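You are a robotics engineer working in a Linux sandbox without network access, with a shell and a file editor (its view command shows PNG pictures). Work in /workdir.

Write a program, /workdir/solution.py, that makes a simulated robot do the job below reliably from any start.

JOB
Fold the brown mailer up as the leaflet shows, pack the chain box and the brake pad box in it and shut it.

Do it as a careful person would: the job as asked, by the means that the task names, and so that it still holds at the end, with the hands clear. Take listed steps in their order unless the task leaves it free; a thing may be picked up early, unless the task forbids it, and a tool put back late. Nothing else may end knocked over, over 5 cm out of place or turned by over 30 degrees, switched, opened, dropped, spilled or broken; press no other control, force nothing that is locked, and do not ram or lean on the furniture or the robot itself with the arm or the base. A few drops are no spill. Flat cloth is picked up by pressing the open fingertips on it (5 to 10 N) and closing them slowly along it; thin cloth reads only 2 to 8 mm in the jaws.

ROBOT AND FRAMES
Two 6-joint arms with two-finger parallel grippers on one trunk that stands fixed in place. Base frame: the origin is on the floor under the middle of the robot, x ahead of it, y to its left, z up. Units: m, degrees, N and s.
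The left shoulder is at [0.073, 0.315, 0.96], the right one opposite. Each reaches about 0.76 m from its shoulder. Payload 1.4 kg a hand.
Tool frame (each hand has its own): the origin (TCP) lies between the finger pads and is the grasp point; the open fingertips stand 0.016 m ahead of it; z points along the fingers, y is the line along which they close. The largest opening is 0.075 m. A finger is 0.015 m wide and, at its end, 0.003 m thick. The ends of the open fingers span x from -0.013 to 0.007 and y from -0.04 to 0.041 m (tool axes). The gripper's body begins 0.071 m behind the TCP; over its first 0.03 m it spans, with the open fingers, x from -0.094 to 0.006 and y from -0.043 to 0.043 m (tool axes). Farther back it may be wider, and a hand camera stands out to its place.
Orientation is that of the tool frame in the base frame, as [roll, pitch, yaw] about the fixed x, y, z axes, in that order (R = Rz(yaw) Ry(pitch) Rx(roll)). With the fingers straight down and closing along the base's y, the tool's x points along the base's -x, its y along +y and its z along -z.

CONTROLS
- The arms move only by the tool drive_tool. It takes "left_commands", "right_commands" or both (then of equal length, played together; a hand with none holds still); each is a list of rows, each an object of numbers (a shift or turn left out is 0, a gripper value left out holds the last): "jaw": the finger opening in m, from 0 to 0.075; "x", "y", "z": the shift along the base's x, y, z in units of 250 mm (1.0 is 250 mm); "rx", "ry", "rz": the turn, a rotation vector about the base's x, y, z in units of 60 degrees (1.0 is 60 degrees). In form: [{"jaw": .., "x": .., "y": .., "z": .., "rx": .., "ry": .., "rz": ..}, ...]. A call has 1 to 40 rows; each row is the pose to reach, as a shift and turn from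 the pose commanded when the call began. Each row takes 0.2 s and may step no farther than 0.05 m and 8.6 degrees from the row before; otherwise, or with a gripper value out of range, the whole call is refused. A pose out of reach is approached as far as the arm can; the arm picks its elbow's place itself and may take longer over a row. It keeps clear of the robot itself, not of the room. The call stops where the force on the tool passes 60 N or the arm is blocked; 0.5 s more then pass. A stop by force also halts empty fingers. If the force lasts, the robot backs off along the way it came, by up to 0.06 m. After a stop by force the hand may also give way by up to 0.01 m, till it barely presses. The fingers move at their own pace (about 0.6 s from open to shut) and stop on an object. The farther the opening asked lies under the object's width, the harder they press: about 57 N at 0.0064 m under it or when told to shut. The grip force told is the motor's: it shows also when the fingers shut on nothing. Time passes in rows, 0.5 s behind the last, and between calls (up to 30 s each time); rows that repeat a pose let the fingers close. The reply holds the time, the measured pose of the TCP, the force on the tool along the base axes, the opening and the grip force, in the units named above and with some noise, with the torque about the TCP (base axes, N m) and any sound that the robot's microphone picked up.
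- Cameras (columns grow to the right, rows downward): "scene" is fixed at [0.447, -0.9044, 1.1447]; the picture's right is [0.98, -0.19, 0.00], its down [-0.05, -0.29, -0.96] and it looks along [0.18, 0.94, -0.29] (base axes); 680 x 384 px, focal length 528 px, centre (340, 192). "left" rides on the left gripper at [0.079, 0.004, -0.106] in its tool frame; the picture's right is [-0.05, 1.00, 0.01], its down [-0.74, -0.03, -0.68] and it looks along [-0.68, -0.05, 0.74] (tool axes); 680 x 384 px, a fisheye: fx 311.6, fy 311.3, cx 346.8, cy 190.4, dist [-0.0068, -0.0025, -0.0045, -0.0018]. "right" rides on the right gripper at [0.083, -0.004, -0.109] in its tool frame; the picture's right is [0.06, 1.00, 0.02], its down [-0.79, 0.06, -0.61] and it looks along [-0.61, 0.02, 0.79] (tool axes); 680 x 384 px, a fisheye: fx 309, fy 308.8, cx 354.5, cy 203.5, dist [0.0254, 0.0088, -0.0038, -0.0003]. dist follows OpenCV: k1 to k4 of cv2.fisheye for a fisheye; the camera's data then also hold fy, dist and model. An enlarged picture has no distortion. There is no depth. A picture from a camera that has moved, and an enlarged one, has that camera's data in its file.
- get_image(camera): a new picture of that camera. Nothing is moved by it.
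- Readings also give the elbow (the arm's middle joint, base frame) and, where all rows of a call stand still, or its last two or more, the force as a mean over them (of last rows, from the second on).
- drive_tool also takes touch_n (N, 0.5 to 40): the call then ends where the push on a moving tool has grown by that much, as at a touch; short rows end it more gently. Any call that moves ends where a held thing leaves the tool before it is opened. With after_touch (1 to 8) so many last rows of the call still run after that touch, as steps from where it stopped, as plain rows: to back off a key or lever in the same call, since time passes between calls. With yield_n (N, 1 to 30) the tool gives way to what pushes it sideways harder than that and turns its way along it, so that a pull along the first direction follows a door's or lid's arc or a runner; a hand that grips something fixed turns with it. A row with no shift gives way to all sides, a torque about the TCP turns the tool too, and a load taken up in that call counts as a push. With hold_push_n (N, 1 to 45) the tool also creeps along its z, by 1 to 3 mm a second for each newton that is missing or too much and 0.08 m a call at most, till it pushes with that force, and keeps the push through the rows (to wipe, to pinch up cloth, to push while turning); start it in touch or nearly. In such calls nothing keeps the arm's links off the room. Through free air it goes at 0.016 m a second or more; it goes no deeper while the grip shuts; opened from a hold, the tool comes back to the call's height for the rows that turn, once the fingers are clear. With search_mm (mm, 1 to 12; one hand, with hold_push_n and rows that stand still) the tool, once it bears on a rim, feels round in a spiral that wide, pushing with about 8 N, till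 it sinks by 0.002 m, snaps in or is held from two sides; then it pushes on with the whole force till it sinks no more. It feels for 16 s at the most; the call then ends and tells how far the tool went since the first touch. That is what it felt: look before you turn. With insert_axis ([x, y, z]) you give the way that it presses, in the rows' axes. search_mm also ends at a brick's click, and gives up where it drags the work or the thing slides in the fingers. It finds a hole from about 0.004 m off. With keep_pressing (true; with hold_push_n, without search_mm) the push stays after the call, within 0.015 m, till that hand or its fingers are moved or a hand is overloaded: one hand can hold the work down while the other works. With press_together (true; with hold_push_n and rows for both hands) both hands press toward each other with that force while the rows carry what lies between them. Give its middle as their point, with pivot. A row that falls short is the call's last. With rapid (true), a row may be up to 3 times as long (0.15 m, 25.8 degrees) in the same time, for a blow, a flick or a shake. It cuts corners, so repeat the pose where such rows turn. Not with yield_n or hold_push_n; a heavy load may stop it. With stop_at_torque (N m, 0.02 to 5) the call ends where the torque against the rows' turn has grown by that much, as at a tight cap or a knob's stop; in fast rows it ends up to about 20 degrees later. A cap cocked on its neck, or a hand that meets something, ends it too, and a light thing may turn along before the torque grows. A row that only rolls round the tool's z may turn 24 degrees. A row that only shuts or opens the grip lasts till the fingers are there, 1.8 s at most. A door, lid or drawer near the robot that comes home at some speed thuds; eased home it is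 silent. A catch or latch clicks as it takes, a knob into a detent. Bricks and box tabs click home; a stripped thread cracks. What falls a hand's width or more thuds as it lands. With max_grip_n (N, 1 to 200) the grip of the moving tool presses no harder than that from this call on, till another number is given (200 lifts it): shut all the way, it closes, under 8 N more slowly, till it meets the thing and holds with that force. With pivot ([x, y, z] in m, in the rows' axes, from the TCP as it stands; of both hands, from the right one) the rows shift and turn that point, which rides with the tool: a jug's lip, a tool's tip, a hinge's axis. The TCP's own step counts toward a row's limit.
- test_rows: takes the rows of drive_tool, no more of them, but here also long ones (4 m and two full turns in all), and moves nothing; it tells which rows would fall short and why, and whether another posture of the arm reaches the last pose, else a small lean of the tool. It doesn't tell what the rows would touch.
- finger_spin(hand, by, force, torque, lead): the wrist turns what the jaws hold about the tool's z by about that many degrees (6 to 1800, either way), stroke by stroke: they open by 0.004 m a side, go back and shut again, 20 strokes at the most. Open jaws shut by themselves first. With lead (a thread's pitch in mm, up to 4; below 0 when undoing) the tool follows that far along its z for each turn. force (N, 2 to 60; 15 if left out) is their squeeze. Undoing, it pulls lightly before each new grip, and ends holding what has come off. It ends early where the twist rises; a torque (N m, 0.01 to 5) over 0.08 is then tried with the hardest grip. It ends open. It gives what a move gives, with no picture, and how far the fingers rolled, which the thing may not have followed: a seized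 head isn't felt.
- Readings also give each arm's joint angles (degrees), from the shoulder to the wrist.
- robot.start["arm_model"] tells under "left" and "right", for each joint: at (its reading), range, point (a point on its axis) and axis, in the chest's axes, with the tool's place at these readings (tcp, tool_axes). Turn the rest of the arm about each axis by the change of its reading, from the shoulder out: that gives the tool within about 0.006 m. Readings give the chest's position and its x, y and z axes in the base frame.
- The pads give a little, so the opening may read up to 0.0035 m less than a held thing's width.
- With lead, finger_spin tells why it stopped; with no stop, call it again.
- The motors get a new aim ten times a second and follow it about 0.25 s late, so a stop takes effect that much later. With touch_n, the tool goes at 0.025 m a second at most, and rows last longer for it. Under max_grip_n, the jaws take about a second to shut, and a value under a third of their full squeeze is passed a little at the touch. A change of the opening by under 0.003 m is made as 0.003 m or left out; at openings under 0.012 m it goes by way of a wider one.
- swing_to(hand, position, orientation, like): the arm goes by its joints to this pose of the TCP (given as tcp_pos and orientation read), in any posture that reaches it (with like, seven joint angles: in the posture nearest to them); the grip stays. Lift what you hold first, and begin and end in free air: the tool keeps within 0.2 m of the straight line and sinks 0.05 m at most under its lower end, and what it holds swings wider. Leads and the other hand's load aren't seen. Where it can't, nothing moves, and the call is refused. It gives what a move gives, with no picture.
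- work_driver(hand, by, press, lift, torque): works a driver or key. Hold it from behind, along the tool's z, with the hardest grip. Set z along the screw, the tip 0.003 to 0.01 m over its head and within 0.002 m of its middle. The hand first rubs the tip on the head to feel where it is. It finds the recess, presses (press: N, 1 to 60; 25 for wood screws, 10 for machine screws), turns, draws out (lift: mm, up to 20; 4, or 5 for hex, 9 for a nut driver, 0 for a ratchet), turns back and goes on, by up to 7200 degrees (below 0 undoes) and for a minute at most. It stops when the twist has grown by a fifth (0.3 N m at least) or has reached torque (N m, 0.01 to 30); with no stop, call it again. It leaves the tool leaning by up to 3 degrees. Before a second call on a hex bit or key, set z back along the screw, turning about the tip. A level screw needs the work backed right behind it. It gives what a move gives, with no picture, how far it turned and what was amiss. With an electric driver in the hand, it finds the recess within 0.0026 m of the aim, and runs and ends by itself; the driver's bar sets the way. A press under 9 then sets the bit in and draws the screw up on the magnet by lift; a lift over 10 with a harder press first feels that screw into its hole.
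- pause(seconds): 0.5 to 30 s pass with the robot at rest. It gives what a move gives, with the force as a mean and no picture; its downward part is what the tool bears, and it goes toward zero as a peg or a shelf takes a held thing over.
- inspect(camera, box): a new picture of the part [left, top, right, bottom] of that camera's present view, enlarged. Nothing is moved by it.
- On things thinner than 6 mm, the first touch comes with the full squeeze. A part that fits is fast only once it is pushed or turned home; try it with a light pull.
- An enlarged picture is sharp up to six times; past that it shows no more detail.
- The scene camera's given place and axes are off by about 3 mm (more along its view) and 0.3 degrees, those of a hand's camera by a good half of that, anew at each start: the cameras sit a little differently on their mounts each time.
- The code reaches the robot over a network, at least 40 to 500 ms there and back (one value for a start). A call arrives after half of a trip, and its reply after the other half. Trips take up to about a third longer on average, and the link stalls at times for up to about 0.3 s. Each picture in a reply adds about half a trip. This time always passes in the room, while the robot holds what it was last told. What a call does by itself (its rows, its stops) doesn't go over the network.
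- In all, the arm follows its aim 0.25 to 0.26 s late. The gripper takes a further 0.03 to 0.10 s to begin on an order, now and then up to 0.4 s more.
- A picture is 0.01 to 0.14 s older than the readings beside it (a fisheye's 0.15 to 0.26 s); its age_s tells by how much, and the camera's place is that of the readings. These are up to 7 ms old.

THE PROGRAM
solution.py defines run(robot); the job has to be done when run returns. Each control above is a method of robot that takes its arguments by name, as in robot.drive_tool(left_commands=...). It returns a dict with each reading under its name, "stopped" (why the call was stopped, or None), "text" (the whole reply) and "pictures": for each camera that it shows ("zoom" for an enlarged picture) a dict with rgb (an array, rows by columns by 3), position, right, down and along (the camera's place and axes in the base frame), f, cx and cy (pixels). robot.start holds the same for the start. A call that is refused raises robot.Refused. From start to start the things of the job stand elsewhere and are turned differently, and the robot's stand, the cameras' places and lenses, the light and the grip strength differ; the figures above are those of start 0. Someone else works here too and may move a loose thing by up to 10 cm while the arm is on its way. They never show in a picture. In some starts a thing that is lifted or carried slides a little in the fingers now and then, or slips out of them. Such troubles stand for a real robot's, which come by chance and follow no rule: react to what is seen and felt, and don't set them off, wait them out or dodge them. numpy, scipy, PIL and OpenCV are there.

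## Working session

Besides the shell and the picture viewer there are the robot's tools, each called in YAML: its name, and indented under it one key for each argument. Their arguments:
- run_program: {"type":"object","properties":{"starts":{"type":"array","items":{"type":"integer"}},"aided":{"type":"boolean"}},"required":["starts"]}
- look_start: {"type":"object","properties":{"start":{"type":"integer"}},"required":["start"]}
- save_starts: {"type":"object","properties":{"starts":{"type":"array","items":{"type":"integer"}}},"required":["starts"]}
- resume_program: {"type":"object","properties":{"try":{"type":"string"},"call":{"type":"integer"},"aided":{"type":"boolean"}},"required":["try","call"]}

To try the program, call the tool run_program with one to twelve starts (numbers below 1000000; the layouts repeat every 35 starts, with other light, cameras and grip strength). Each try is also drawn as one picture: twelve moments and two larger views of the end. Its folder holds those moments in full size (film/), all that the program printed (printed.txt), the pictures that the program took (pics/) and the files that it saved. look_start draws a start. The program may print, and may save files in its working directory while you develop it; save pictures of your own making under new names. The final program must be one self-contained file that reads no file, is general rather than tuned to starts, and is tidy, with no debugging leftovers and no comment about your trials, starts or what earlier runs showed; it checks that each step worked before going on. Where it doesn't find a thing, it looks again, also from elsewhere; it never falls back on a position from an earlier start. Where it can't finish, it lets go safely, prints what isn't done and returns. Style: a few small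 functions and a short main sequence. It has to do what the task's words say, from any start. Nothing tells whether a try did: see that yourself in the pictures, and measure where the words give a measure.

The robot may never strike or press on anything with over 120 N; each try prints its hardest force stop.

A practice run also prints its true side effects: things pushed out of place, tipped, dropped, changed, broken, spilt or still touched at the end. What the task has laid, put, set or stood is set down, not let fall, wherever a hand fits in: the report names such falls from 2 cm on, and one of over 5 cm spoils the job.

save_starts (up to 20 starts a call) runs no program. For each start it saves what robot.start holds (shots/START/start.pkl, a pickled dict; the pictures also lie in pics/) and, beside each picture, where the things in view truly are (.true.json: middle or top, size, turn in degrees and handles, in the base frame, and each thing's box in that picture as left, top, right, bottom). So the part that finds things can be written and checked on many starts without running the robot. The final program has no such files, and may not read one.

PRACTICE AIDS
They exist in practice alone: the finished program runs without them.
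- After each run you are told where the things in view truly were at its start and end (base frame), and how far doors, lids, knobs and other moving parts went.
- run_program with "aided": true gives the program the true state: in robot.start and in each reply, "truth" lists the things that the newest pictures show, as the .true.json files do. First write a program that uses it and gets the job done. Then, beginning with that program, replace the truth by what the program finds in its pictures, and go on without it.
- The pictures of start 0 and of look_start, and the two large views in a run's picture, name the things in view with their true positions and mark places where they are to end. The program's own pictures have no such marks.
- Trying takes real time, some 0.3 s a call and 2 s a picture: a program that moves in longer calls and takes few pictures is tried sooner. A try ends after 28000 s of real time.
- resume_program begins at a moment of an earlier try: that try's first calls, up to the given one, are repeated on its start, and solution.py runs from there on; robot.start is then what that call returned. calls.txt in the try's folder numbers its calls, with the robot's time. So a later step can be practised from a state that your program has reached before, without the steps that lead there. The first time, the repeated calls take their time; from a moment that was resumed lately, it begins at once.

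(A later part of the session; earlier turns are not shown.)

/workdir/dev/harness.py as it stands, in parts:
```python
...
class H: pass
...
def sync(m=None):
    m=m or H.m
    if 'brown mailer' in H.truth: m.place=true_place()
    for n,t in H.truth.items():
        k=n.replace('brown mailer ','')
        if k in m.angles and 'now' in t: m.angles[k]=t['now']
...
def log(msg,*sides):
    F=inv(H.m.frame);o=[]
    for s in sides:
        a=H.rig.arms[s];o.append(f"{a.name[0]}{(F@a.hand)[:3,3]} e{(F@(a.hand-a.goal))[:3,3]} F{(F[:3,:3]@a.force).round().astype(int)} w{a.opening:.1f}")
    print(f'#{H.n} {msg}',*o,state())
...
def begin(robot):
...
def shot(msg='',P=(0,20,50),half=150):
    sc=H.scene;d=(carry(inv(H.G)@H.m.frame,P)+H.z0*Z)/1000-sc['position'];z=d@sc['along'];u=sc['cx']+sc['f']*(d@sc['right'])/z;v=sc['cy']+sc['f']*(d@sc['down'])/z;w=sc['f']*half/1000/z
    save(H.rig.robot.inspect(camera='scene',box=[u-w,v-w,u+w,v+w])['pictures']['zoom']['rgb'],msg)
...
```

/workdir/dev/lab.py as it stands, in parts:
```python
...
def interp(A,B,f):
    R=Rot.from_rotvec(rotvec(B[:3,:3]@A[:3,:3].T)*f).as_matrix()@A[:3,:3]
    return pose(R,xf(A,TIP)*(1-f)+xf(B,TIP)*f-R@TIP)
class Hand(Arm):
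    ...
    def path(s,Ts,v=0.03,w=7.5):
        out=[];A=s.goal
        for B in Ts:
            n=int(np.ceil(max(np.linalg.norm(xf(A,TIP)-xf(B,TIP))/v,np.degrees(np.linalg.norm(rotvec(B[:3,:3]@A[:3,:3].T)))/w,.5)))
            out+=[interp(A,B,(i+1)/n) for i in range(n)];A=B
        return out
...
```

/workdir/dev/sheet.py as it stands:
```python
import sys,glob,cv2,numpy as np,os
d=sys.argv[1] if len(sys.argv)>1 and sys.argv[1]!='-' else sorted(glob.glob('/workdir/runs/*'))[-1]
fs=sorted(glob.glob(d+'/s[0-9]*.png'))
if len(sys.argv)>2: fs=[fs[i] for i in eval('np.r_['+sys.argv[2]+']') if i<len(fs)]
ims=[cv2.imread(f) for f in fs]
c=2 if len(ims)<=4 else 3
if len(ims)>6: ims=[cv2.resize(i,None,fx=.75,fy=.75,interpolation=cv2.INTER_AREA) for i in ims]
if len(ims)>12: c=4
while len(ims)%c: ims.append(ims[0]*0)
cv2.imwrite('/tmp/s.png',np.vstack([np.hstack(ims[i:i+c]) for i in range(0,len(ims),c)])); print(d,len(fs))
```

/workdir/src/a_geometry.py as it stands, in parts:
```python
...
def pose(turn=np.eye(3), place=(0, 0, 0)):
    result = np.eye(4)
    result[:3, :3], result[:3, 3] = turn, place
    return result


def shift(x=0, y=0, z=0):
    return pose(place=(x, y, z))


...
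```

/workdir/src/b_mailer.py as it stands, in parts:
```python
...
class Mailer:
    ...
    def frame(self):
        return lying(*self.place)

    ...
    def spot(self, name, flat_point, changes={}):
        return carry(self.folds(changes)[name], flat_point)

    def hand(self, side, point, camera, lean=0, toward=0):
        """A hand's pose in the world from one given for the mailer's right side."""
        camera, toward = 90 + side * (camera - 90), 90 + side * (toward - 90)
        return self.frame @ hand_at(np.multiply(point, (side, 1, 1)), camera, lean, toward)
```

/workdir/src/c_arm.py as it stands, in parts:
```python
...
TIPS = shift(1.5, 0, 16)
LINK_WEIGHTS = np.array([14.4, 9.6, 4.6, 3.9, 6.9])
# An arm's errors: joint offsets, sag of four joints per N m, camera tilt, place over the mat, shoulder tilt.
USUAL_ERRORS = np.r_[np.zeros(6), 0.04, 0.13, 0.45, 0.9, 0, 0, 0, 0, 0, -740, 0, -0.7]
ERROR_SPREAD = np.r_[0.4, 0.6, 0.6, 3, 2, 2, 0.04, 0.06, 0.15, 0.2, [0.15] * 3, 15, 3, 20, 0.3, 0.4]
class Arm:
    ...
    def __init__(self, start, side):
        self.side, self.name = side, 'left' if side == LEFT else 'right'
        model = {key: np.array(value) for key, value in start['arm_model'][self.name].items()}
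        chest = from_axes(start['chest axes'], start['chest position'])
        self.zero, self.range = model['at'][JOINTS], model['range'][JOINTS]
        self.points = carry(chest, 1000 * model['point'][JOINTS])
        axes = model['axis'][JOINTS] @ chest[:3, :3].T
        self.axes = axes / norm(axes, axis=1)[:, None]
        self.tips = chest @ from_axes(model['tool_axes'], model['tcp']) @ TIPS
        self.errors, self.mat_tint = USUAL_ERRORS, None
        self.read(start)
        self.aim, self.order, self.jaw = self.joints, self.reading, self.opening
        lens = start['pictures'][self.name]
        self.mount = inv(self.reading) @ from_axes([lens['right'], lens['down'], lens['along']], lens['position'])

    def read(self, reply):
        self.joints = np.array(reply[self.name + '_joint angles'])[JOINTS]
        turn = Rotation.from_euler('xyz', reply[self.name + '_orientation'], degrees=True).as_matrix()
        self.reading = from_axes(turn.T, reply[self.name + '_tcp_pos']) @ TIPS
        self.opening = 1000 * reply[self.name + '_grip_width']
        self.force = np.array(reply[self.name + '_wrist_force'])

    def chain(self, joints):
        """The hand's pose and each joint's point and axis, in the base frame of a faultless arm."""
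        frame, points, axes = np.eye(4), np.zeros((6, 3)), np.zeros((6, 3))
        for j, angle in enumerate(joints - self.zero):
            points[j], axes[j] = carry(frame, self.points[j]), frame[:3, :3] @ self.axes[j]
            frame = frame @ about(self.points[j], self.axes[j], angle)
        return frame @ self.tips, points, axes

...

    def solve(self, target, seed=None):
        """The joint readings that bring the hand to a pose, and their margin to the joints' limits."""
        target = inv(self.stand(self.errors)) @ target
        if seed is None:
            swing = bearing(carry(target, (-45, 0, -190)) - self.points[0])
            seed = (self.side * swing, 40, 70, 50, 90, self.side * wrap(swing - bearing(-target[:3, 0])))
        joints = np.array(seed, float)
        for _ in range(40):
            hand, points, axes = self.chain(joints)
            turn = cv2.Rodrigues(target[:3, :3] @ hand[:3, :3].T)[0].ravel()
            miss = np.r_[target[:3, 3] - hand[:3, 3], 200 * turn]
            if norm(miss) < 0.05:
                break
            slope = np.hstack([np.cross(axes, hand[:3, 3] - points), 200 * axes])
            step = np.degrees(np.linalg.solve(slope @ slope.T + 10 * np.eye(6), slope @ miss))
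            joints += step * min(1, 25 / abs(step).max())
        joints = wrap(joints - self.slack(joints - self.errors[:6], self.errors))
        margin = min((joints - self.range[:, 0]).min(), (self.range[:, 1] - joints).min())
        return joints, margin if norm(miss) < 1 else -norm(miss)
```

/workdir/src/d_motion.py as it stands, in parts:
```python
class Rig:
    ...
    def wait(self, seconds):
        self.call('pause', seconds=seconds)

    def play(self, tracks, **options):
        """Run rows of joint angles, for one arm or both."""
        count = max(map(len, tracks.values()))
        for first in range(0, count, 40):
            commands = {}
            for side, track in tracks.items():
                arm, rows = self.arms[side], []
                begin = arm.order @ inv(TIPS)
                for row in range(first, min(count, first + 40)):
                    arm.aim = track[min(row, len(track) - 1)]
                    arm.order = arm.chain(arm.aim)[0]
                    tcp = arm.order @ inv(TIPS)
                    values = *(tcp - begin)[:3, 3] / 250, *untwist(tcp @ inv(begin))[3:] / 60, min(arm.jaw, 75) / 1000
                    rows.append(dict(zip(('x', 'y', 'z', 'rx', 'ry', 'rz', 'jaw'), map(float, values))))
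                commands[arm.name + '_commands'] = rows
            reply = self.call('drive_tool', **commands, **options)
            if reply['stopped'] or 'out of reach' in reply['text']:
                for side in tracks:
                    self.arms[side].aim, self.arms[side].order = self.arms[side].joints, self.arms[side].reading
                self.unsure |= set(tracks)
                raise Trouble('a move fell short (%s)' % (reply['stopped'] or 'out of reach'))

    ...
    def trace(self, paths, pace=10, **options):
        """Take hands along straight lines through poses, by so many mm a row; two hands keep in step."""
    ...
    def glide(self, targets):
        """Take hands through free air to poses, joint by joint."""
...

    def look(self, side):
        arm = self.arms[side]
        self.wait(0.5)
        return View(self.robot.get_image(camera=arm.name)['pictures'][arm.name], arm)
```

```bash
cd /workdir
cat runs/009_start1/solution.py; cat runs/009_start1/printed.txt | cut -c1-150 | head -40
```

```text
import sys;sys.path.insert(0,'/workdir/dev')
from lab import *
def run(robot):
    b=Lab(robot,1);L,R=b.L,b.R
    L.go(tip([-60,0,60],O(-90)),jaw=0); L.go(tip([-60,0,8],O(-90))); L.go(tip([-60,0,-10],O(-90)),v=.005);b.log('press',L)
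    for lean in (55,35):
        o=O(-90,lean,0); y=-20
        t=lambda x,z:tip([x,0,z],o,y)
        R.go(t(240,40),jaw=40);R.go(t(229,5)); R.go(t(229,-4),v=.002);b.log('down',R)
        b.shot([220,0,5],35)
        R.go(t(215,-3),v=.002);b.log('in',R)
        b.shot([220,0,5],35)
        for z in (-1,1,4,8):
            R.go(t(215,z),v=.0007); b.log(f'lift {z}',R)
        b.shot([220,0,5],35)
        R.go(t(205,8),v=.002); b.log(f'in',R)
        R.go(t(245,8),v=.005); b.log(f'off',R)
#3 4.3 press l [-59.5   0.1  -1. ] e[0.5 0.1 9. ] F[ 2.4  3.5 13.3] w0.0 M[ 0.1  2.2 -0. ] yaw -0 tilt 0 
#6 9.3 down r [217.2  -1.   15.4] e[-0.4 -1.   3. ] F[ 1.4 -1.7  5. ] w39.8 M[ 0.1  2.2 -0. ] yaw -0 tilt 0 
#8 11.8 in r [205.9  -2.7  15.7] e[ 2.4 -2.7  2.3] F[7.2 0.7 4.5] w39.8 M[-5.9  0.4 -0. ] yaw -1 tilt 0 
#10 13.3 lift -1 r [205.4  -2.3  15.9] e[ 1.9 -2.3  0.5] F[6.2 0.6 3.2] w40.2 M[-6.9  0.5 -0. ] yaw -1 tilt 0 
#11 14.6 lift 1 r [206.    0.1  15.8] e[ 2.4  0.1 -1.6] F[ 1.1 -4.1  1.6] w40.2 M[-6.9  0.5 -0. ] yaw -1 tilt 0 
#12 16.3 lift 4 r [206.   -0.   17.2] e[ 2.5 -0.  -3.1] F[ 3.2  1.4 -1.4] w40.2 M[-6.9  0.5 -0. ] yaw -1 tilt 0 
#13 18.2 lift 8 r [205.5   0.2  21.2] e[ 1.9  0.2 -3.2] F[-0.4 -0.7 -0.5] w40.2 M[-6.9  0.5 -0. ] yaw -1 tilt 0 row=1
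#15 20.4 in r [194.1  -0.6  23.5] e[ 0.6 -0.6 -0.9] F[ 1.   2.5 -0.8] w40.2 M[-6.9  0.5 -0. ] yaw -1 tilt 0 row=1
#16 22.9 off r [233.6   0.3  24.6] e[0.1 0.3 0.3] F[ 1.   3.6 -1.9] w40.2 M[-6.9  0.5 -0. ] yaw -1 tilt 0 row=1
#19 26.8 down r [213.6  -0.2  10. ] e[ 1.  -0.2  2.5] F[ 1.3 -1.9  3.3] w40.2 M[-6.9  0.5 -0. ] yaw -1 tilt 0 row=1
#21 29.4 in r [210.5  -0.3   8.5] e[11.9 -0.3  0.1] F[11.5  2.6 12.4] w40.2 M[-6.9  0.5 -0. ] yaw -1 tilt 0 row=1
#23 30.9 lift -1 r [210.6  -0.6   8.8] e[12.  -0.6 -1.7] F[11.   1.   8.7] w40.2 M[-6.9  0.5 -0. ] yaw -1 tilt 0 row=1
#24 32.2 lift 1 r [200.7  -1.1  12.2] e[ 2.  -1.1 -0.3] F[ 0.7 -0.1  1.6] w40.2 M[-6.9  0.5 -0. ] yaw -1 tilt 0 row=1
#25 33.8 lift 4 r [200.8  -0.   13.7] e[ 2.2 -0.  -1.7] F[ 0.2 -0.3  0.1] w40.2 M[-6.9  0.5 -0. ] yaw -1 tilt 0 row=1
#26 35.7 lift 8 r [200.1  -0.8  17.8] e[ 1.5 -0.8 -1.7] F[ 1.1  1.9 -1.5] w40.2 M[-6.9  0.5 -0. ] yaw -1 tilt 0 row=1
#28 37.9 in r [189.5  -0.5  17.4] e[ 0.9 -0.5 -2. ] F[ 1.6  0.5 -0.4] w40.2 M[-6.9  0.5 -0. ] yaw -1 tilt 0 row=1
#29 40.4 off r [228.3  -0.4  19. ] e[-0.3 -0.4 -0.4] F[-1.8 -1.2  1.2] w40.2 M[-6.9  0.5 -0. ] yaw -1 tilt 0 row=1
```

```bash
cd /workdir && cat runs/010_start1/solution.py; cat runs/010_start1/printed.txt | cut -c1-150 | head -24
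```

```text
import sys;sys.path.insert(0,'/workdir/dev')
from lab import *
def run(robot):
    b=Lab(robot,1);L,R=b.L,b.R
    L.go(tip([-60,0,60],O(-90)),jaw=0); L.go(tip([-60,0,8],O(-90))); L.go(tip([-60,0,-10],O(-90)),v=.005);b.log('press',L)
    t=lambda x,z,lean=58:tip([x,0,z],O(-90,lean,0),-20)
    R.go(t(240,40),jaw=40);R.go(t(229,5)); R.go(t(229,-3.5),v=.002);b.log('down',R)
    R.go(t(218,-2.5),t(212,2),t(206,12),v=.0015);b.log('in',L,R)
    R.go(t(226,12),t(226,-1),v=.005);b.log('back',R)
    b.shot([220,0,5],45)
    R.go(t(200,-1),v=.003);b.log('under',R)
    b.shot([220,0,5],45)
    x0=b.mpose[0,3]*1000+93.3
    def at(a,r=50):
        c,s=np.cos(np.radians(a)),np.sin(np.radians(a))
        return t(x0+r*c+2*s,r*s-2*c-1.5,50)
    R.go(at(20,105),v=.005);b.log('20',R)
    R.go(at(5,105),v=.005);b.log('rel',R)
    R.go(at(45,105),v=.005);b.log('45',R)
    R.go(at(10,105),v=.005);b.log('rel',R)
    R.go(at(40,90),at(70,60),v=.005);b.log('70',R)
    b.shot([120,0,45],100)
    R.go(at(40,90),at(15,115),v=.01);b.log('rel',R)
    R.go(at(40,90),at(70,55),at(90),v=.005);b.log('90',R)
    R.go(at(40,90),at(15,115),v=.01);b.log('rel',R)
    b.pause(10);b.log('later')
    R.go(at(40,90),at(70,55),at(90),v=.005);b.log('90',R)
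    b.pause(20);b.log('held')
    R.go(at(40,90),at(15,115),v=.01);b.log('rel',R)
    R.go(at(40,90),at(70,55),at(90),at(115),v=.005);b.log('115',R)
    b.shot([120,0,45],100)
    R.go(at(80,55),at(40,90),at(15,115),v=.01);b.log('rel',R)
    b.pause(20);b.log('later')
    b.shot([120,0,45],100)
#3 4.3 press l [-59.5   0.1  -1. ] e[0.5 0.1 9. ] F[ 2.4  3.5 13.3] w0.0 M[ 0.1  2.2 -0. ] yaw -0 tilt 0 
#6 9.3 down r [218.5  -0.8  16. ] e[ 0.1 -0.8  2.6] F[-0.7 -2.1  3.3] w39.8 M[ 0.1  2.2 -0. ] yaw -0 tilt 0 
#7 14.4 in l [-65.4  -1.8  -1.1] e[-5.4 -1.8  8.9] F[-2.2  0.9 13.8] w0.0 r [203.5   0.1  21.7] e[ 8.1  0.1 -7.3] F[ 6.8  1.8 -0.2] w40.2 M[-8.9  0.6 
#8 16.6 back r [216.4  -0.3  16.4] e[ 1.  -0.3  0.4] F[-0.6 -1.6  1.7] w39.8 M[-8.9  0.6 -0. ] yaw -0 tilt 0 riw=1 row=1 rwt=1
#10 19.4 under r [193.4  -0.6  16.1] e[ 4.  -0.6  0.1] F[ 6.  -3.7  6.7] w40.2 M[-8.9  0.6 -0. ] yaw -0 tilt 0 riw=1 row=2 rwt=2
#12 21.9 20 r [178.7  -0.4  42.1] e[ 7.8 -0.4 -5.7] F[ 6.   2.7 -0.2] w40.2 M[-12.9   0.7  -0. ] yaw -0 tilt 0 riw=14 row=4 rwt=14
#13 23.8 rel r [183.6  -0.1  15. ] e[ 7.3 -0.1 -6. ] F[ 4.2 -1.2  2.1] w40.2 M[-14.9   0.8  -0. ] yaw 1 tilt 0 riw=6 rwt=6
#14 27.5 45 r [149.8  -0.5  82. ] e[ 2.7 -0.5 -4.6] F[ 0.8  0.5 -1.4] w40.2 M[-15.9   0.9  -0. ] yaw 1 tilt 0 riw=8 row=31 rwt=11
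#15 30.8 rel r [175.4  -1.6  29.4] e[ 0.2 -1.6 -0.7] F[-0.3 -1.6  1.4] w40.2 M[-15.9   0.9  -0. ] yaw 1 tilt 0 riw=2 row=12 rwt=5
#16 35.7 70 r [93.7 -0.9 75. ] e[-0.2 -0.9  5.5] F[6.7 2.1 7.7] w39.8 M[-16.9   0.9  -0. ] yaw 1 tilt 0 riw=2 row=63 rwt=4
#18 38.9 rel r [182.7  -0.4  42.3] e[-0.5 -0.4  0.6] F[-0.7 -3.2  1. ] w40.2 M[-16.9   0.9  -0. ] yaw 1 tilt 0 riw=2 row=28 rwt=4
#19 44.6 90 r [75.4 -0.5 63. ] e[ 1.9 -0.5 -0.9] F[ 3.4  3.8 -0.1] w40.2 M[-16.9   0.9  -0. ] yaw 1 tilt 0 riw=-4 row=76 rwt=-2
#20 47.9 rel r [182.1   0.8  41.4] e[-1.   0.8 -0.3] F[-1.2 -4.1  1.8] w40.2 M[-16.9   0.9  -0. ] yaw 1 tilt 0 row=31 rwt=2
#21 58.5 later M[-16.9   0.9  -0. ] yaw 1 tilt 0 row=31 rwt=2
#22 64.2 90 r [69.9 -1.4 75.4] e[-3.6 -1.4 11.6] F[2.9 0.3 8.3] w39.8 M[-16.9   0.9  -0. ] yaw 1 tilt 0 riw=-7 row=86 rwt=-8
#23 84.8 held M[-16.9   0.9  -0. ] yaw 1 tilt 0 riw=-7 row=86 rwt=-8
#24 88.1 rel r [181.6   0.1  43.3] e[-1.5  0.1  1.7] F[-1.6 -2.2  0.5] w40.2 M[-16.9   0.9  -0. ] yaw 1 tilt 0 riw=-1 row=34 rwt=-1
#25 94.8 115 r [55.9 -1.6 59.8] e[ 3.7 -1.6 -0.1] F[ 3.8 -3.3  4.1] w40.2 M[-16.9   0.9  -0. ] yaw 1 tilt 0 riw=-14 row=99 rwt=-22
#27 98.9 rel r [181.8   0.4  41.7] e[-1.3  0.4  0.1] F[-1.  -2.2  0.4] w40.2 M[-16.9   0.9  -0. ] yaw 1 tilt 0 riw=-2 row=36 rwt=-8
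#28 119.5 later M[-16.9   0.9  -0. ] yaw 1 tilt 0 riw=-2 row=36 rwt=-8
```

```bash
cd /workdir && cat > solution.py <<'EOF'
import sys;sys.path.insert(0,'/workdir/dev')
from harness import *
def run(robot):
    rig,m=begin(robot);L,R=rig.arms[LEFT],rig.arms[RIGHT]
    L.jaw=30;R.jaw=0
    hold=lambda z:m.hand(LEFT,(20,25,z),0,35,0)
    P=lambda p:m.hand(RIGHT,p,0,25,-35)
    rig.glide({LEFT:hold(60),RIGHT:P((50,-122,60))})
    rig.trace({LEFT:[hold(8)],RIGHT:[P((50,-122,8))]},20)
    rig.trace({LEFT:[hold(-4)],RIGHT:[P((50,-122,-1.5))]},3);log('down',LEFT,RIGHT)
    shot('down',(50,-110,10),50)
    E=lambda a,r=117,z=0:m.spot(FRONT,(50,-r,z),{FRONT:a})
    rig.trace({RIGHT:[P((50,-112,-1.5))]},3);log('pre',RIGHT)
    for a in (1,3,6,12,20,30,40,50):
        rig.trace({RIGHT:[P(E(a)+5*Y)]},1 if a<7 else 3);log(a,RIGHT)
        if a in(6,30,50): shot(str(a),(50,-110,20),50)
    rig.trace({RIGHT:[P(E(50)-35*Y)]},5);log('off',LEFT,RIGHT)
    a0=H.truth['brown mailer front wall']['now']
    rig.trace({RIGHT:[P((50,-130,6))]},10)
    for a in (20,40,60,80,100,120,135,145):
        rig.trace({RIGHT:[P(E(a,np.interp(a,(20,80),(108,100)),-np.interp(a,(20,80),(12,3))))]},5);log(a,RIGHT)
        if a in(60,145): shot(str(a),(50,-70,30),80)
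    rig.wait(20);log('held',LEFT,RIGHT)
    rig.trace({RIGHT:[P(E(a,100,-3)) for a in(120,100,80,60)]},5);log('rel',RIGHT)
    for k in range(3): rig.wait(20);log('later')
EOF
```

```text
(no output)
```

resume_program:
  try: "016_start1"
  call: 66
  aided: true

```text
start 1: the program ran to its end; ended at 217 s after 33 calls; force stops 0; side effects: wm box is still touched; picture: runs/020_start1/film.png
truly, at the start (base frame, m): brown mailer middle [0.404, -0.023, 0.743], turned -88.0 degrees; chain box middle [0.486, 0.253, 0.751], turned 136.0 degrees; brown mailer inside top [0.408, -0.022, 0.744], turned -88.0 degrees; brake pad box middle [0.362, -0.309, 0.75], turned 136.0 degrees; brown mailer left front ear middle [0.315, 0.088, 0.743], turned to -0.0 degrees (shut 90.0, open 0.0); brown mailer right front ear middle [0.324, -0.14, 0.743], turned to -0.0 degrees (shut 90.0, open 0.0); brown mailer right wall top middle [0.41, -0.182, 0.743], turned to 0.0 degrees (shut 90.0, open 0.0); brown mailer right inner wall middle [0.411, -0.217, 0.743], turned to 0.0 degrees (shut 90.0, open 0.0); brown mailer left outer wall middle [0.399, 0.102, 0.743], turned to -0.0 degrees (shut 90.0, open 0.0); brown mailer right outer wall middle [0.409, -0.147, 0.743], turned to -0.0 degrees (shut 90.0, open 0.0); brown mailer left wall top middle [0.398, 0.137, 0.743], turned to 0.0 degrees (shut 90.0, open 0.0); brown mailer front wall middle [0.319, -0.026, 0.743], turned to 0.0 degrees (shut 90.0, open 0.0); brown mailer left inner wall middle [0.396, 0.171, 0.743], turned to 0.0 degrees (shut 90.0, open 0.0); brown mailer left back ear middle [0.483, 0.094, 0.743], turned to 0.0 degrees (shut 90.0, open 0.0); brown mailer right back ear middle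 [0.492, -0.133, 0.743], turned to 0.0 degrees (shut 90.0, open 0.0); brown mailer back wall middle [0.489, -0.019, 0.743], turned to -0.0 degrees (shut 90.0, open 0.0)
truly, at the end (base frame, m): brown mailer middle [0.406, -0.028, 0.743], turned -88.0 degrees; chain box middle [0.486, 0.253, 0.751], turned 136.0 degrees; brown mailer inside top [0.41, -0.028, 0.744], turned -88.0 degrees; brake pad box middle [0.362, -0.309, 0.75], turned 136.0 degrees; brown mailer back wall middle [0.492, -0.025, 0.743], turned to 0.0 degrees (shut 90.0, open 0.0); brown mailer front wall middle [0.321, -0.031, 0.743], turned to 0.0 degrees (shut 90.0, open 0.0); brown mailer right front ear middle [0.327, -0.145, 0.743], turned to -0.0 degrees (shut 90.0, open 0.0); brown mailer left outer wall middle [0.402, 0.097, 0.743], turned to 0.0 degrees (shut 90.0, open 0.0); brown mailer left back ear middle [0.486, 0.089, 0.743], turned to 0.0 degrees (shut 90.0, open 0.0); brown mailer right outer wall middle [0.411, -0.153, 0.743], turned to -0.0 degrees (shut 90.0, open 0.0); brown mailer left wall top middle [0.4, 0.132, 0.743], turned to -0.0 degrees (shut 90.0, open 0.0); brown mailer left front ear middle [0.318, 0.082, 0.743], turned to -0.0 degrees (shut 90.0, open 0.0); brown mailer lid middle [0.576, -0.022, 0.743], turned to 0.0 degrees (shut 90.0, open 0.0); brown mailer right wall top middle [0.412, -0.188, 0.743], turned to 0.0 degrees (shut 90.0, open 0.0); brown mailer right back ear middle [0.495, -0.138, 0.743], turned to 0.0 degrees (shut 90.0, open 0.0); brown mailer left lid wing middle [0.572, 0.084, 0.743], turned to 0.0 degrees (shut 90.0, open 0.0)
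truly, parts that move: brown mailer left front ear turns from 90 (shut) to 0 (open) degrees: -0 at the start, -0 to -0 on the way, -0 at the end; brown mailer right front ear turns from 90 (shut) to 0 (open) degrees: -0 at the start, -0 to -0 on the way, -0 at the end; brown mailer right wall top turns from 90 (shut) to 0 (open) degrees: 0 at the start, 0 to 0 on the way, 0 at the end; brown mailer right inner wall turns from 90 (shut) to 0 (open) degrees: 0 at the start, 0 to 0 on the way, -0 at the end; brown mailer left outer wall turns from 90 (shut) to 0 (open) degrees: -0 at the start, -0 to -0 on the way, 0 at the end; brown mailer right outer wall turns from 90 (shut) to 0 (open) degrees: -0 at the start, -0 to -0 on the way, -0 at the end; brown mailer left wall top turns from 90 (shut) to 0 (open) degrees: 0 at the start, 0 to 0 on the way, -0 at the end; brown mailer front wall turns from 90 (shut) to 0 (open) degrees: 0 at the start, 0 to 0 on the way, 0 at the end
resume mismatch 0.0
#69 down l[-17.4  27.8   2.9] e[2.6 2.9 7. ] F[-2 -1 11] w29.6 r[  50.8 -122.5    1.1] e[ 0.8 -0.4  2.7] F[ 4 -4 13] w0.0 M[ 4.1  1.9 -0. ] 
#71 pre r[  52.8 -121.4   -0.7] e[ 2.7 -9.3  0.9] F[  5 -13  31] w0.0 M[ 4.1  1.9 -0. ] 
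#72 1 r[  51.8 -121.     0.9] e[ 1.8 -8.9 -0.2] F[ 2 -6 21] w0.0 M[ 4.1  1.9 -0. ] 
#73 3 r[  52.  -120.8    1.7] e[ 1.9 -8.7 -1.6] F[ 0 -4 11] w0.0 M[ 4.1  1.9 -0. ] 
#74 6 r[  51.6 -115.5    4.2] e[ 1.6 -3.7 -2.4] F[ 1  0 -1] w0.0 M[ 5.1  1.8 -0. ] 
#76 12 r[  50.8 -110.5   12.8] e[ 0.8  0.5 -0.3] F[ 0  0 -2] w0.0 M[ 5.1  1.8 -0. ] 
#77 20 r[  49.1 -108.2   21.5] e[-1.   0.5 -0.1] F[-1  0 -2] w0.0 M[ 5.1  1.8 -0. ] 
#78 30 r[  50.1 -105.1   31.4] e[ 0.  -0.7 -0.2] F[ 0  0 -2] w0.0 M[ 5.1  1.8 -0. ] 
#80 40 r[ 50.3 -98.9  40.5] e[ 0.3 -0.6 -0.4] F[-1  0 -2] w0.0 M[ 5.1  1.8 -0. ] 
#81 50 r[ 49.7 -90.9  48.4] e[-0.3 -0.3 -0.3] F[-1  0 -2] w0.0 M[ 5.1  1.8 -0. ] 
#83 off l[-16.6  27.8   3. ] e[3.5 2.9 7.1] F[-3 -1 10] w29.6 r[  48.8 -129.3   48.7] e[-1.2  1.4 -0. ] F[-1  1  0] w0.0 M[ 5.1  1.8 -0. ] 
#85 20 r[  51.3 -109.7    7.1] e[ 1.2 -0.3 -0.1] F[ 1 -1  0] w0.0 M[ 5.1  1.8 -0. ] 
#86 40 r[  50.1 -101.6   26.9] e[ 0.  -1.4  0.5] F[ 0 -1  0] w0.0 M[ 5.1  1.8 -0. ] 
#87 60 r[ 50.2 -84.9  40. ] e[0.2 0.  0.1] F[ 0 -1  0] w0.0 M[ 5.1  1.8 -0. ] 
#89 80 r[ 50.3 -65.7  46.6] e[0.3 0.8 0.6] F[ 1 -1  0] w0.0 M[ 5.1  1.8 -0. ] 
#90 100 r[ 48.8 -49.2  47.6] e[-1.2  1.3  0. ] F[ 1 -2  1] w0.0 M[ 5.1  1.8 -0. ] 
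#91 120 r[ 50.4 -34.4  44.2] e[0.3 0.5 0.6] F[ 0 -1  1] w0.0 M[ 5.1  1.8 -0. ] 
#92 135 r[ 50.8 -26.   37.1] e[ 0.8 -1.3 -0.1] F[ 1 -1  1] w0.0 M[ 5.1  1.8 -0. ] 
#93 145 r[ 51.  -21.3  31.8] e[ 1.  -2.4  0.2] F[ 1 -2  0] w0.0 M[ 5.1  1.8 -0. ] 
#95 held l[-16.5  27.9   3. ] e[3.6 2.9 7.1] F[-2 -1 10] w29.6 r[ 51.1 -21.3  31.8] e[ 1.1 -2.4  0.2] F[ 0 -2  1] w0.0 M[ 5.1  1.8 -0. ] 
#96 rel r[ 51.5 -81.2  39.5] e[ 1.5 -0.3  0.4] F[-1  2 -1] w0.0 M[ 5.1  1.8 -0. ] 
#97 later M[ 5.1  1.8 -0. ] 
#98 later M[ 5.1  1.8 -0. ] 
#99 later M[ 5.1  1.8 -0. ]
```

```bash
cd /workdir/dev && python sheet.py - 0:2
```

```text
/workdir/runs/020_start1 2
```

View /tmp/s.png

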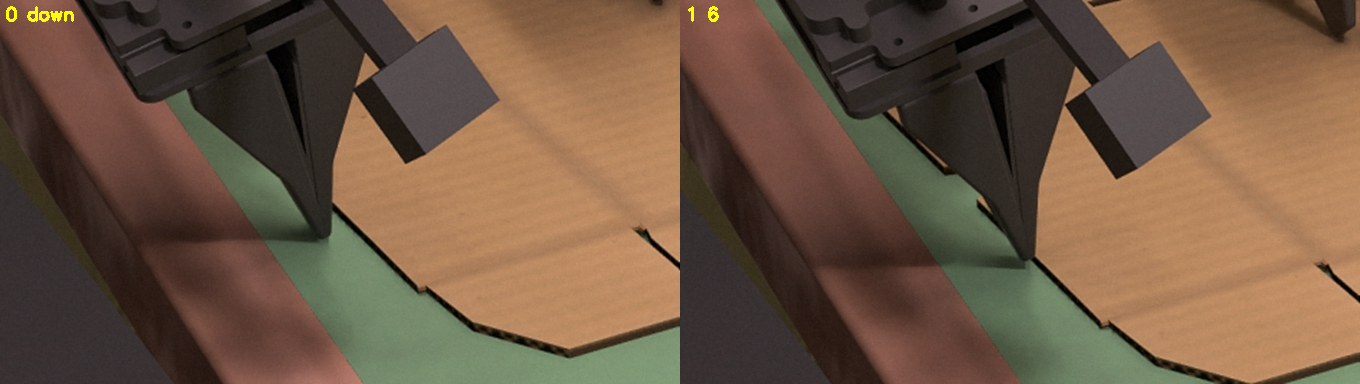

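```bash
cd /workdir && python - <<'EOF'
import re
p='src/c_arm.py';s=open(p).read()
s=s.replace("LINK_WEIGHTS = np.array([14.4, 9.6, 4.6, 3.9, 6.9])\n","LINK_WEIGHTS = np.array([14.4, 9.6, 4.6, 3.9, 6.9])\nGIVE = np.array([0.27, 0.22, 0.3, 5, 5, 6])  # of each joint, per N m\n")
s=s.replace("        self.aim, self.order, self.jaw = self.joints, self.reading, self.opening\n","        self.aim, self.order, self.jaw = self.joints, self.reading, self.opening\n        self.push = self.load = np.zeros(3)\n")
s=s.replace('''    def solve(self, target, seed=None):''','''    def step_to(self, aim):
        """Take the next aim, with the soft joints wound up for the push that the fingertips are to give."""
        hand, points, axes = self.chain(aim)
        self.load = self.load + (self.push - self.load) / max(1, norm(self.push - self.load) / PUSH_STEP)
        torques = np.cross(axes, hand[:3, 3] - points) @ self.load / 1000
        self.aim, self.order = aim, self.chain(aim + GIVE * torques)[0]

    def solve(self, target, seed=None):''')
s=s.replace("GIVE = np","PUSH_STEP = 2.5\nGIVE = np")
open(p,'w').write(s)
p='src/d_motion.py';s=open(p).read()
s=s.replace('''                    arm.aim = track[min(row, len(track) - 1)]
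                    arm.order = arm.chain(arm.aim)[0]
''','''                    arm.step_to(track[min(row, len(track) - 1)])
''')
s=s.replace('''    def look(self, side):''','''    def press(self, pushes):
        """Push with these forces from where the hands stand, and through the moves that follow."""
        for side, push in pushes.items():
            self.arms[side].push = push
        count = 1 + int(max(norm(arm.push - arm.load) for arm in self.arms.values()) / PUSH_STEP)
        self.play({side: [self.arms[side].aim] * count for side in pushes})

    def look(self, side):''')
open(p,'w').write(s)
EOF
cat > solution.py <<'EOF'
import sys;sys.path.insert(0,'/workdir/dev')
from harness import *
def run(robot):
    rig,m=begin(robot);L,R=rig.arms[LEFT],rig.arms[RIGHT]
    for a in(L,R): a.push=a.load=np.zeros(3)
    L.jaw=30;R.jaw=0;W=m.frame[:3,:3]
    hold=lambda z:m.hand(LEFT,(20,25,z),0,35,0)
    P=lambda p:m.hand(RIGHT,p,0,16,-15)
    rig.glide({LEFT:hold(60),RIGHT:P((60,-123,60))})
    rig.trace({LEFT:[hold(8)],RIGHT:[P((60,-123,8))]},20)
    rig.trace({LEFT:[hold(3.5)],RIGHT:[P((60,-123,-1.5))]},3);rig.press({LEFT:-20*Z});log('down',LEFT,RIGHT);sync()
    z0=R.hand[2,3]
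    E=lambda a,r=117,z=0:m.spot(FRONT,(60,-r,z),{FRONT:a})
    rig.trace({RIGHT:[P((60,-123,z0+.5)),P((60,-120,z0+.5))]},1);log('near',RIGHT)
    rig.press({RIGHT:W@Y*4});log('pre',RIGHT)
    shot('down',(60,-117,5),25)
    for a in (1,3,6,12,20,30,40,50):
        rig.trace({RIGHT:[P(E(a)-3*Y+(z0+.5)*Z)]},1 if a<7 else 3);log(a,RIGHT)
        if a in(6,30,50): shot(str(a),E(a),25)
    rig.press({RIGHT:0*Z})
    rig.trace({RIGHT:[P(E(50)-35*Y)]},5);log('off',LEFT,RIGHT)
    a0=H.truth['brown mailer front wall']['now']
    if a0<8: return
    rig.trace({RIGHT:[P((60,-130,4))]},10)
    for a in (20,40,60,80,100,120,135,145):
        rig.trace({RIGHT:[P(E(a,np.interp(a,(20,80),(108,100)),-np.interp(a,(20,80),(12,3))))]},5);log(a,RIGHT)
        if a in(60,145): shot(str(a),(50,-70,30),80)
    rig.wait(20);log('held',LEFT,RIGHT)
    rig.trace({RIGHT:[P(E(a,100,-3)) for a in(120,100,80,60)]},5);log('rel',RIGHT)
    for k in range(3): rig.wait(20);log('later')
EOF
```

```text
(no output)
```

resume_program:
  try: "016_start1"
  call: 66
  aided: true

```text
start 1: the program ran to its end; ended at 121 s after 20 calls; force stops 0; side effects: wm box is still touched; picture: runs/021_start1/film.png
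truly, at the start (base frame, m): brown mailer middle [0.404, -0.023, 0.743], turned -88.0 degrees; chain box middle [0.486, 0.253, 0.751], turned 136.0 degrees; brown mailer inside top [0.408, -0.022, 0.744], turned -88.0 degrees; brake pad box middle [0.362, -0.309, 0.75], turned 136.0 degrees; brown mailer left front ear middle [0.315, 0.088, 0.743], turned to -0.0 degrees (shut 90.0, open 0.0); brown mailer right front ear middle [0.324, -0.14, 0.743], turned to -0.0 degrees (shut 90.0, open 0.0); brown mailer right wall top middle [0.41, -0.182, 0.743], turned to 0.0 degrees (shut 90.0, open 0.0); brown mailer right inner wall middle [0.411, -0.217, 0.743], turned to 0.0 degrees (shut 90.0, open 0.0); brown mailer left outer wall middle [0.399, 0.102, 0.743], turned to -0.0 degrees (shut 90.0, open 0.0); brown mailer right outer wall middle [0.409, -0.147, 0.743], turned to -0.0 degrees (shut 90.0, open 0.0); brown mailer left wall top middle [0.398, 0.137, 0.743], turned to 0.0 degrees (shut 90.0, open 0.0); brown mailer front wall middle [0.319, -0.026, 0.743], turned to 0.0 degrees (shut 90.0, open 0.0); brown mailer left inner wall middle [0.396, 0.171, 0.743], turned to 0.0 degrees (shut 90.0, open 0.0); brown mailer left back ear middle [0.483, 0.094, 0.743], turned to 0.0 degrees (shut 90.0, open 0.0); brown mailer right back ear middle [0.492, -0.133, 0.743], turned to 0.0 degrees (shut 90.0, open 0.0); brown mailer back wall middle [0.489, -0.019, 0.743], turned to -0.0 degrees (shut 90.0, open 0.0)
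truly, at the end (base frame, m): brown mailer middle [0.404, -0.023, 0.743], turned -88.0 degrees; chain box middle [0.486, 0.253, 0.751], turned 136.0 degrees; brown mailer inside top [0.408, -0.023, 0.744], turned -88.0 degrees; brake pad box middle [0.362, -0.309, 0.75], turned 136.0 degrees; brown mailer back wall middle [0.489, -0.019, 0.743], turned to 0.0 degrees (shut 90.0, open 0.0); brown mailer right front ear middle [0.324, -0.14, 0.743], turned to 0.0 degrees (shut 90.0, open 0.0); brown mailer left outer wall middle [0.399, 0.102, 0.743], turned to 0.0 degrees (shut 90.0, open 0.0); brown mailer front wall middle [0.319, -0.026, 0.743], turned to 0.0 degrees (shut 90.0, open 0.0); brown mailer left back ear middle [0.483, 0.094, 0.743], turned to 0.0 degrees (shut 90.0, open 0.0); brown mailer left wall top middle [0.398, 0.137, 0.743], turned to -0.0 degrees (shut 90.0, open 0.0); brown mailer left front ear middle [0.315, 0.088, 0.743], turned to 0.0 degrees (shut 90.0, open 0.0); brown mailer lid middle [0.573, -0.016, 0.743], turned to -0.0 degrees (shut 90.0, open 0.0); brown mailer right back ear middle [0.492, -0.133, 0.743], turned to 0.0 degrees (shut 90.0, open 0.0); brown mailer right outer wall middle [0.409, -0.148, 0.743], turned to 0.0 degrees (shut 90.0, open 0.0); brown mailer left lid wing middle [0.569, 0.089, 0.743], turned to 0.0 degrees (shut 90.0, open 0.0); brown mailer left inner wall middle [0.396, 0.171, 0.743], turned to -0.0 degrees (shut 90.0, open 0.0)
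truly, parts that move: brown mailer left front ear turns from 90 (shut) to 0 (open) degrees: -0 at the start, -0 to -0 on the way, 0 at the end; brown mailer right front ear turns from 90 (shut) to 0 (open) degrees: -0 at the start, -0 to -0 on the way, 0 at the end; brown mailer right wall top turns from 90 (shut) to 0 (open) degrees: 0 at the start, 0 to 0 on the way, -0 at the end; brown mailer right inner wall turns from 90 (shut) to 0 (open) degrees: 0 at the start, 0 to 0 on the way, 0 at the end; brown mailer left outer wall turns from 90 (shut) to 0 (open) degrees: -0 at the start, -0 to -0 on the way, 0 at the end; brown mailer right outer wall turns from 90 (shut) to 0 (open) degrees: -0 at the start, -0 to -0 on the way, 0 at the end; brown mailer left wall top turns from 90 (shut) to 0 (open) degrees: 0 at the start, 0 to 0 on the way, -0 at the end; brown mailer front wall turns from 90 (shut) to 0 (open) degrees: 0 at the start, 0 to 0 on the way, 0 at the end
resume mismatch 0.0
#70 down l[-26.2  19.8  -3.2] e[-6.2 -5.2 -6.7] F[ 0  1 25] w29.6 r[  61.  -123.2    0.9] e[ 1.  -0.1  2.4] F[0 0 2] w0.0 M[ 0. -0. -0.] 
#71 near r[  60.4 -120.2    2.3] e[ 0.3 -0.2  0.9] F[ 0 -2  1] w0.0 M[ 0.  0. -0.] 
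#72 pre r[  58.8 -115.4    3. ] e[-1.3  4.7  1.6] F[ 1 -4  1] w0.0 M[ 0.  0. -0.] 
#74 1 r[  59.  -115.4    3.3] e[-1.1  4.7  0.8] F[ 1 -5 -1] w0.0 M[ 0.  0. -0.] 
#75 3 r[  55.8 -101.2    8.4] e[-4.3 18.9  3.7] F[ 0 -1 -1] w0.0 M[ 0.  0. -0.] 
#76 6 r[ 52.7 -97.7  12.8] e[-7.4 22.2  4.8] F[ 0  2 -2] w0.0 M[ 0.  0. -0.] 
#78 12 r[ 52.8 -97.3  20. ] e[-7.3 21.7  5.5] F[ 0  1 -1] w0.0 M[ 0.  0. -0.] 
#79 20 r[ 53.1 -96.6  26.9] e[-6.9 20.2  3.9] F[ 0 -1 -2] w0.0 M[ 0.  0. -0.] 
#80 30 r[ 53.5 -91.1  37.5] e[-6.5 21.3  4.4] F[-1  0 -2] w0.0 M[ 0.  0. -0.] 
#82 40 r[ 53.7 -83.4  47.1] e[-6.3 22.9  4.9] F[ 1 -3 -1] w0.0 M[ 0.  0. -0.] 
#83 50 r[ 54.5 -76.3  54.5] e[-5.5 22.4  4.3] F[-1 -1 -2] w0.0 M[ 0.  0. -0.] 
#86 off l[-26.1  19.9  -3.2] e[-6.1 -5.1 -6.7] F[ 0  0 25] w29.6 r[  58.9 -131.2   49.3] e[-1.2 -0.5  0.5] F[-2  3 -2] w0.0 M[ 0.  0. -0.]
```

```bash
cd /workdir/dev && python sheet.py - 0:1 && python -c "
import cv2;i=cv2.imread('/tmp/s.png');cv2.imwrite('/tmp/s.png',cv2.resize(i[90:260,200:480],None,fx=3,fy=3,interpolation=cv2.INTER_CUBIC))"
```

```text
/workdir/runs/021_start1 1
```

View /tmp/s.png

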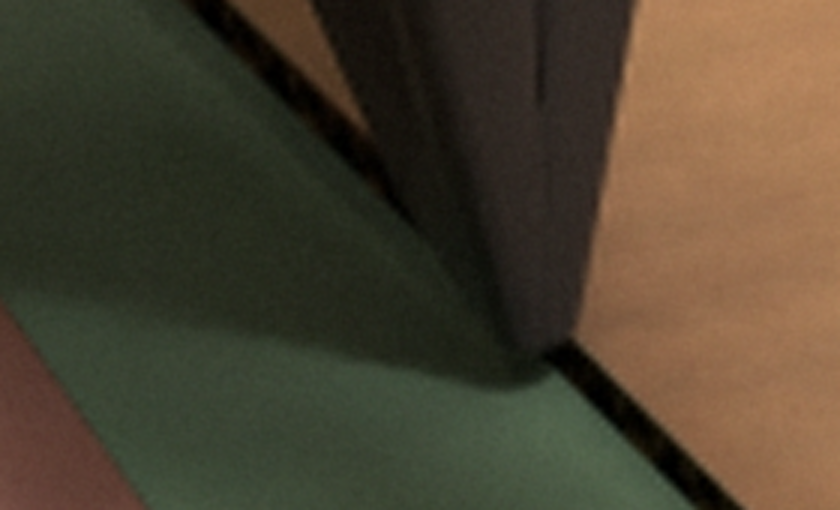

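```bash
cd /workdir && cat > solution.py <<'EOF'
import sys;sys.path.insert(0,'/workdir/dev')
from harness import *
def run(robot):
    rig,m=begin(robot);L,R=rig.arms[LEFT],rig.arms[RIGHT]
    for a in(L,R): a.push=a.load=np.zeros(3)
    L.jaw=70;R.jaw=50;W=m.frame[:3,:3]
    hold=lambda z:m.hand(LEFT,(0,0,z),0,30,0)
    rig.glide({LEFT:hold(60)})
    rig.trace({LEFT:[hold(8)]},20)
    rig.trace({LEFT:[hold(3.5)]},3);rig.press({LEFT:-15*Z});log('down',LEFT);sync()
    shot('',(150,0,5),100)
    def h():
        sync();return m.spot(INNER[RIGHT],(223.4,0,0))[2]
    for lean,z0,f in ((10,0,3),(25,0,3),(40,-1,3),(55,-1,3),(55,-1,6),(65,-1,6),(40,-1,6),(25,0,6),(10,0,6)):
        P=lambda p:m.hand(RIGHT,p,-90,lean,0)@shift(0,-25,0)@pose(rot(Y,-14))
        if lean==10 and f==3: rig.glide({RIGHT:P((227,0,60))})
        rig.trace({RIGHT:[P((227,0,8))]},20)
        rig.trace({RIGHT:[P((227,0,z0)),P((223.4,0,z0))]},1.5);o=[f'{h():.1f}']
        rig.press({RIGHT:W@(-f,0,-.5)});log('pre',RIGHT)
        for z in (2,5):
            rig.trace({RIGHT:[P((223.4,0,z))]},1);o.append(f'{h():.1f}')
        log(f'{lean} {f} {o}',RIGHT)
        rig.press({RIGHT:0*Z})
        rig.trace({RIGHT:[P((230,0,8))]},5)
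EOF
```

```text
(no output)
```

resume_program:
  try: "016_start1"
  call: 66
  aided: true

```text
start 1: the program crashed; ended at 128 s after 22 calls; force stops 1, the hardest at 62 N; side effects: wm box is still touched; picture: runs/022_start1/film.png
truly, at the start (base frame, m): brown mailer middle [0.404, -0.023, 0.743], turned -88.0 degrees; chain box middle [0.486, 0.253, 0.751], turned 136.0 degrees; brown mailer inside top [0.408, -0.022, 0.744], turned -88.0 degrees; brake pad box middle [0.362, -0.309, 0.75], turned 136.0 degrees; brown mailer left front ear middle [0.315, 0.088, 0.743], turned to -0.0 degrees (shut 90.0, open 0.0); brown mailer right front ear middle [0.324, -0.14, 0.743], turned to -0.0 degrees (shut 90.0, open 0.0); brown mailer right wall top middle [0.41, -0.182, 0.743], turned to 0.0 degrees (shut 90.0, open 0.0); brown mailer right inner wall middle [0.411, -0.217, 0.743], turned to 0.0 degrees (shut 90.0, open 0.0); brown mailer left outer wall middle [0.399, 0.102, 0.743], turned to -0.0 degrees (shut 90.0, open 0.0); brown mailer right outer wall middle [0.409, -0.147, 0.743], turned to -0.0 degrees (shut 90.0, open 0.0); brown mailer left wall top middle [0.398, 0.137, 0.743], turned to 0.0 degrees (shut 90.0, open 0.0); brown mailer front wall middle [0.319, -0.026, 0.743], turned to 0.0 degrees (shut 90.0, open 0.0); brown mailer left inner wall middle [0.396, 0.171, 0.743], turned to 0.0 degrees (shut 90.0, open 0.0); brown mailer left back ear middle [0.483, 0.094, 0.743], turned to 0.0 degrees (shut 90.0, open 0.0); brown mailer right back ear middle [0.492, -0.133, 0.743], turned to 0.0 degrees (shut 90.0, open 0.0); brown mailer back wall middle [0.489, -0.019, 0.743], turned to -0.0 degrees (shut 90.0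, open 0.0)
truly, at the end (base frame, m): brown mailer middle [0.405, -0.025, 0.743], turned -88.0 degrees; chain box middle [0.486, 0.253, 0.751], turned 136.0 degrees; brown mailer inside top [0.409, -0.025, 0.744], turned -88.0 degrees; brake pad box middle [0.361, -0.31, 0.75], turned 136.0 degrees; brown mailer right inner wall middle [0.413, -0.219, 0.743], turned to -0.0 degrees (shut 90.0, open 0.0); brown mailer front wall middle [0.32, -0.028, 0.743], turned to 0.0 degrees (shut 90.0, open 0.0); brown mailer back wall middle [0.49, -0.021, 0.743], turned to -0.0 degrees (shut 90.0, open 0.0); brown mailer right wall top middle [0.411, -0.185, 0.743], turned to -0.0 degrees (shut 90.0, open 0.0); brown mailer left outer wall middle [0.4, 0.1, 0.743], turned to 0.0 degrees (shut 90.0, open 0.0); brown mailer left back ear middle [0.484, 0.092, 0.743], turned to 0.0 degrees (shut 90.0, open 0.0); brown mailer left front ear middle [0.316, 0.086, 0.743], turned to 0.0 degrees (shut 90.0, open 0.0); brown mailer right outer wall middle [0.41, -0.15, 0.743], turned to 0.0 degrees (shut 90.0, open 0.0); brown mailer right back ear middle [0.493, -0.135, 0.743], turned to 0.0 degrees (shut 90.0, open 0.0); brown mailer right front ear middle [0.325, -0.142, 0.743], turned to 0.0 degrees (shut 90.0, open 0.0); brown mailer left wall top middle [0.398, 0.135, 0.743], turned to -0.0 degrees (shut 90.0, open 0.0); brown mailer lid middle [0.574, -0.018, 0.743], turned to 0.0 degrees (shut 90.0, open 0.0)
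truly, parts that move: brown mailer left front ear turns from 90 (shut) to 0 (open) degrees: -0 at the start, -0 to -0 on the way, 0 at the end; brown mailer right front ear turns from 90 (shut) to 0 (open) degrees: -0 at the start, -0 to -0 on the way, 0 at the end; brown mailer right wall top turns from 90 (shut) to 0 (open) degrees: 0 at the start, 0 to 0 on the way, -0 at the end; brown mailer right inner wall turns from 90 (shut) to 0 (open) degrees: 0 at the start, 0 to 0 on the way, -0 at the end; brown mailer left outer wall turns from 90 (shut) to 0 (open) degrees: -0 at the start, -0 to -0 on the way, 0 at the end; brown mailer right outer wall turns from 90 (shut) to 0 (open) degrees: -0 at the start, -0 to -0 on the way, 0 at the end; brown mailer left wall top turns from 90 (shut) to 0 (open) degrees: 0 at the start, 0 to 0 on the way, -0 at the end; brown mailer front wall turns from 90 (shut) to 0 (open) degrees: 0 at the start, 0 to 0 on the way, 0 at the end
resume mismatch 0.0
#70 down l[-4.  -3.7 -0.5] e[-3.9 -3.7 -3.9] F[ 0  3 19] w69.8 M[ 0. -0. -0.] 
#75 pre r[248.7  -1.3   3. ] e[ 0.6 -1.2  7.3] F[ 5 -3 25] w49.9 M[ 0.  0. -0.] 
#77 10 3 ['0.0', '0.0', '0.0'] r[248.8  -0.8   4.1] e[ 0.8 -0.7  3.5] F[ 5  0 14] w49.9 M[ 0.  0. -0.] 
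#82 pre r[249.2  -5.8   3.5] e[ 3.1 -5.8 14.1] F[16 -5 46] w49.5 M[ 0.  0. -0.] 
#84 25 3 ['0.0', '0.0', '0.0'] r[249.3  -5.1   4.8] e[ 3.2 -5.  10.4] F[15 -4 34] w49.9 M[ 0.  0. -0.] 
  >>#88 stops so far: 1, the hardest at 62 N | stopped in row 6 (right hand): the force on the tool passed its limit at 62 N (the readings are from after the stop); the commanded pose is now the measured one
Traceback (most recent call last):
  File "solution.py", line 18, in run
    rig.trace({RIGHT:[P((227,0,z0)),P((223.4,0,z0))]},1.5);o=[f'{h():.1f}']
    ~~~~~~~~~^^^^^^^^^^^^^^^^^^^^^^^^^^^^^^^^^^^^^^^^^^^^^
  File "/workdir/src/d_motion.py", line 57, in trace
    self.play({side: track[1:] for side, track in tracks.items()}, **options)
    ~~~~~~~~~^^^^^^^^^^^^^^^^^^^^^^^^^^^^^^^^^^^^^^^^^^^^^^^^^^^^^^^^^^^^^^^^
  File "/workdir/src/d_motion.py", line 37, in play
    raise Trouble('a move fell short (%s)' % (reply['stopped'] or 'out of reach'))
harness.Trouble: a move fell short (stopped in row 6 (right hand): the force on the tool passed its limit at 62 N (the readings are from after the stop); the commanded pose is now the measured one)
```

```bash
cd /workdir && sed -i 's/shift(0,-25,0)/shift(0,25,0)/' solution.py
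```

```text
(no output)
```

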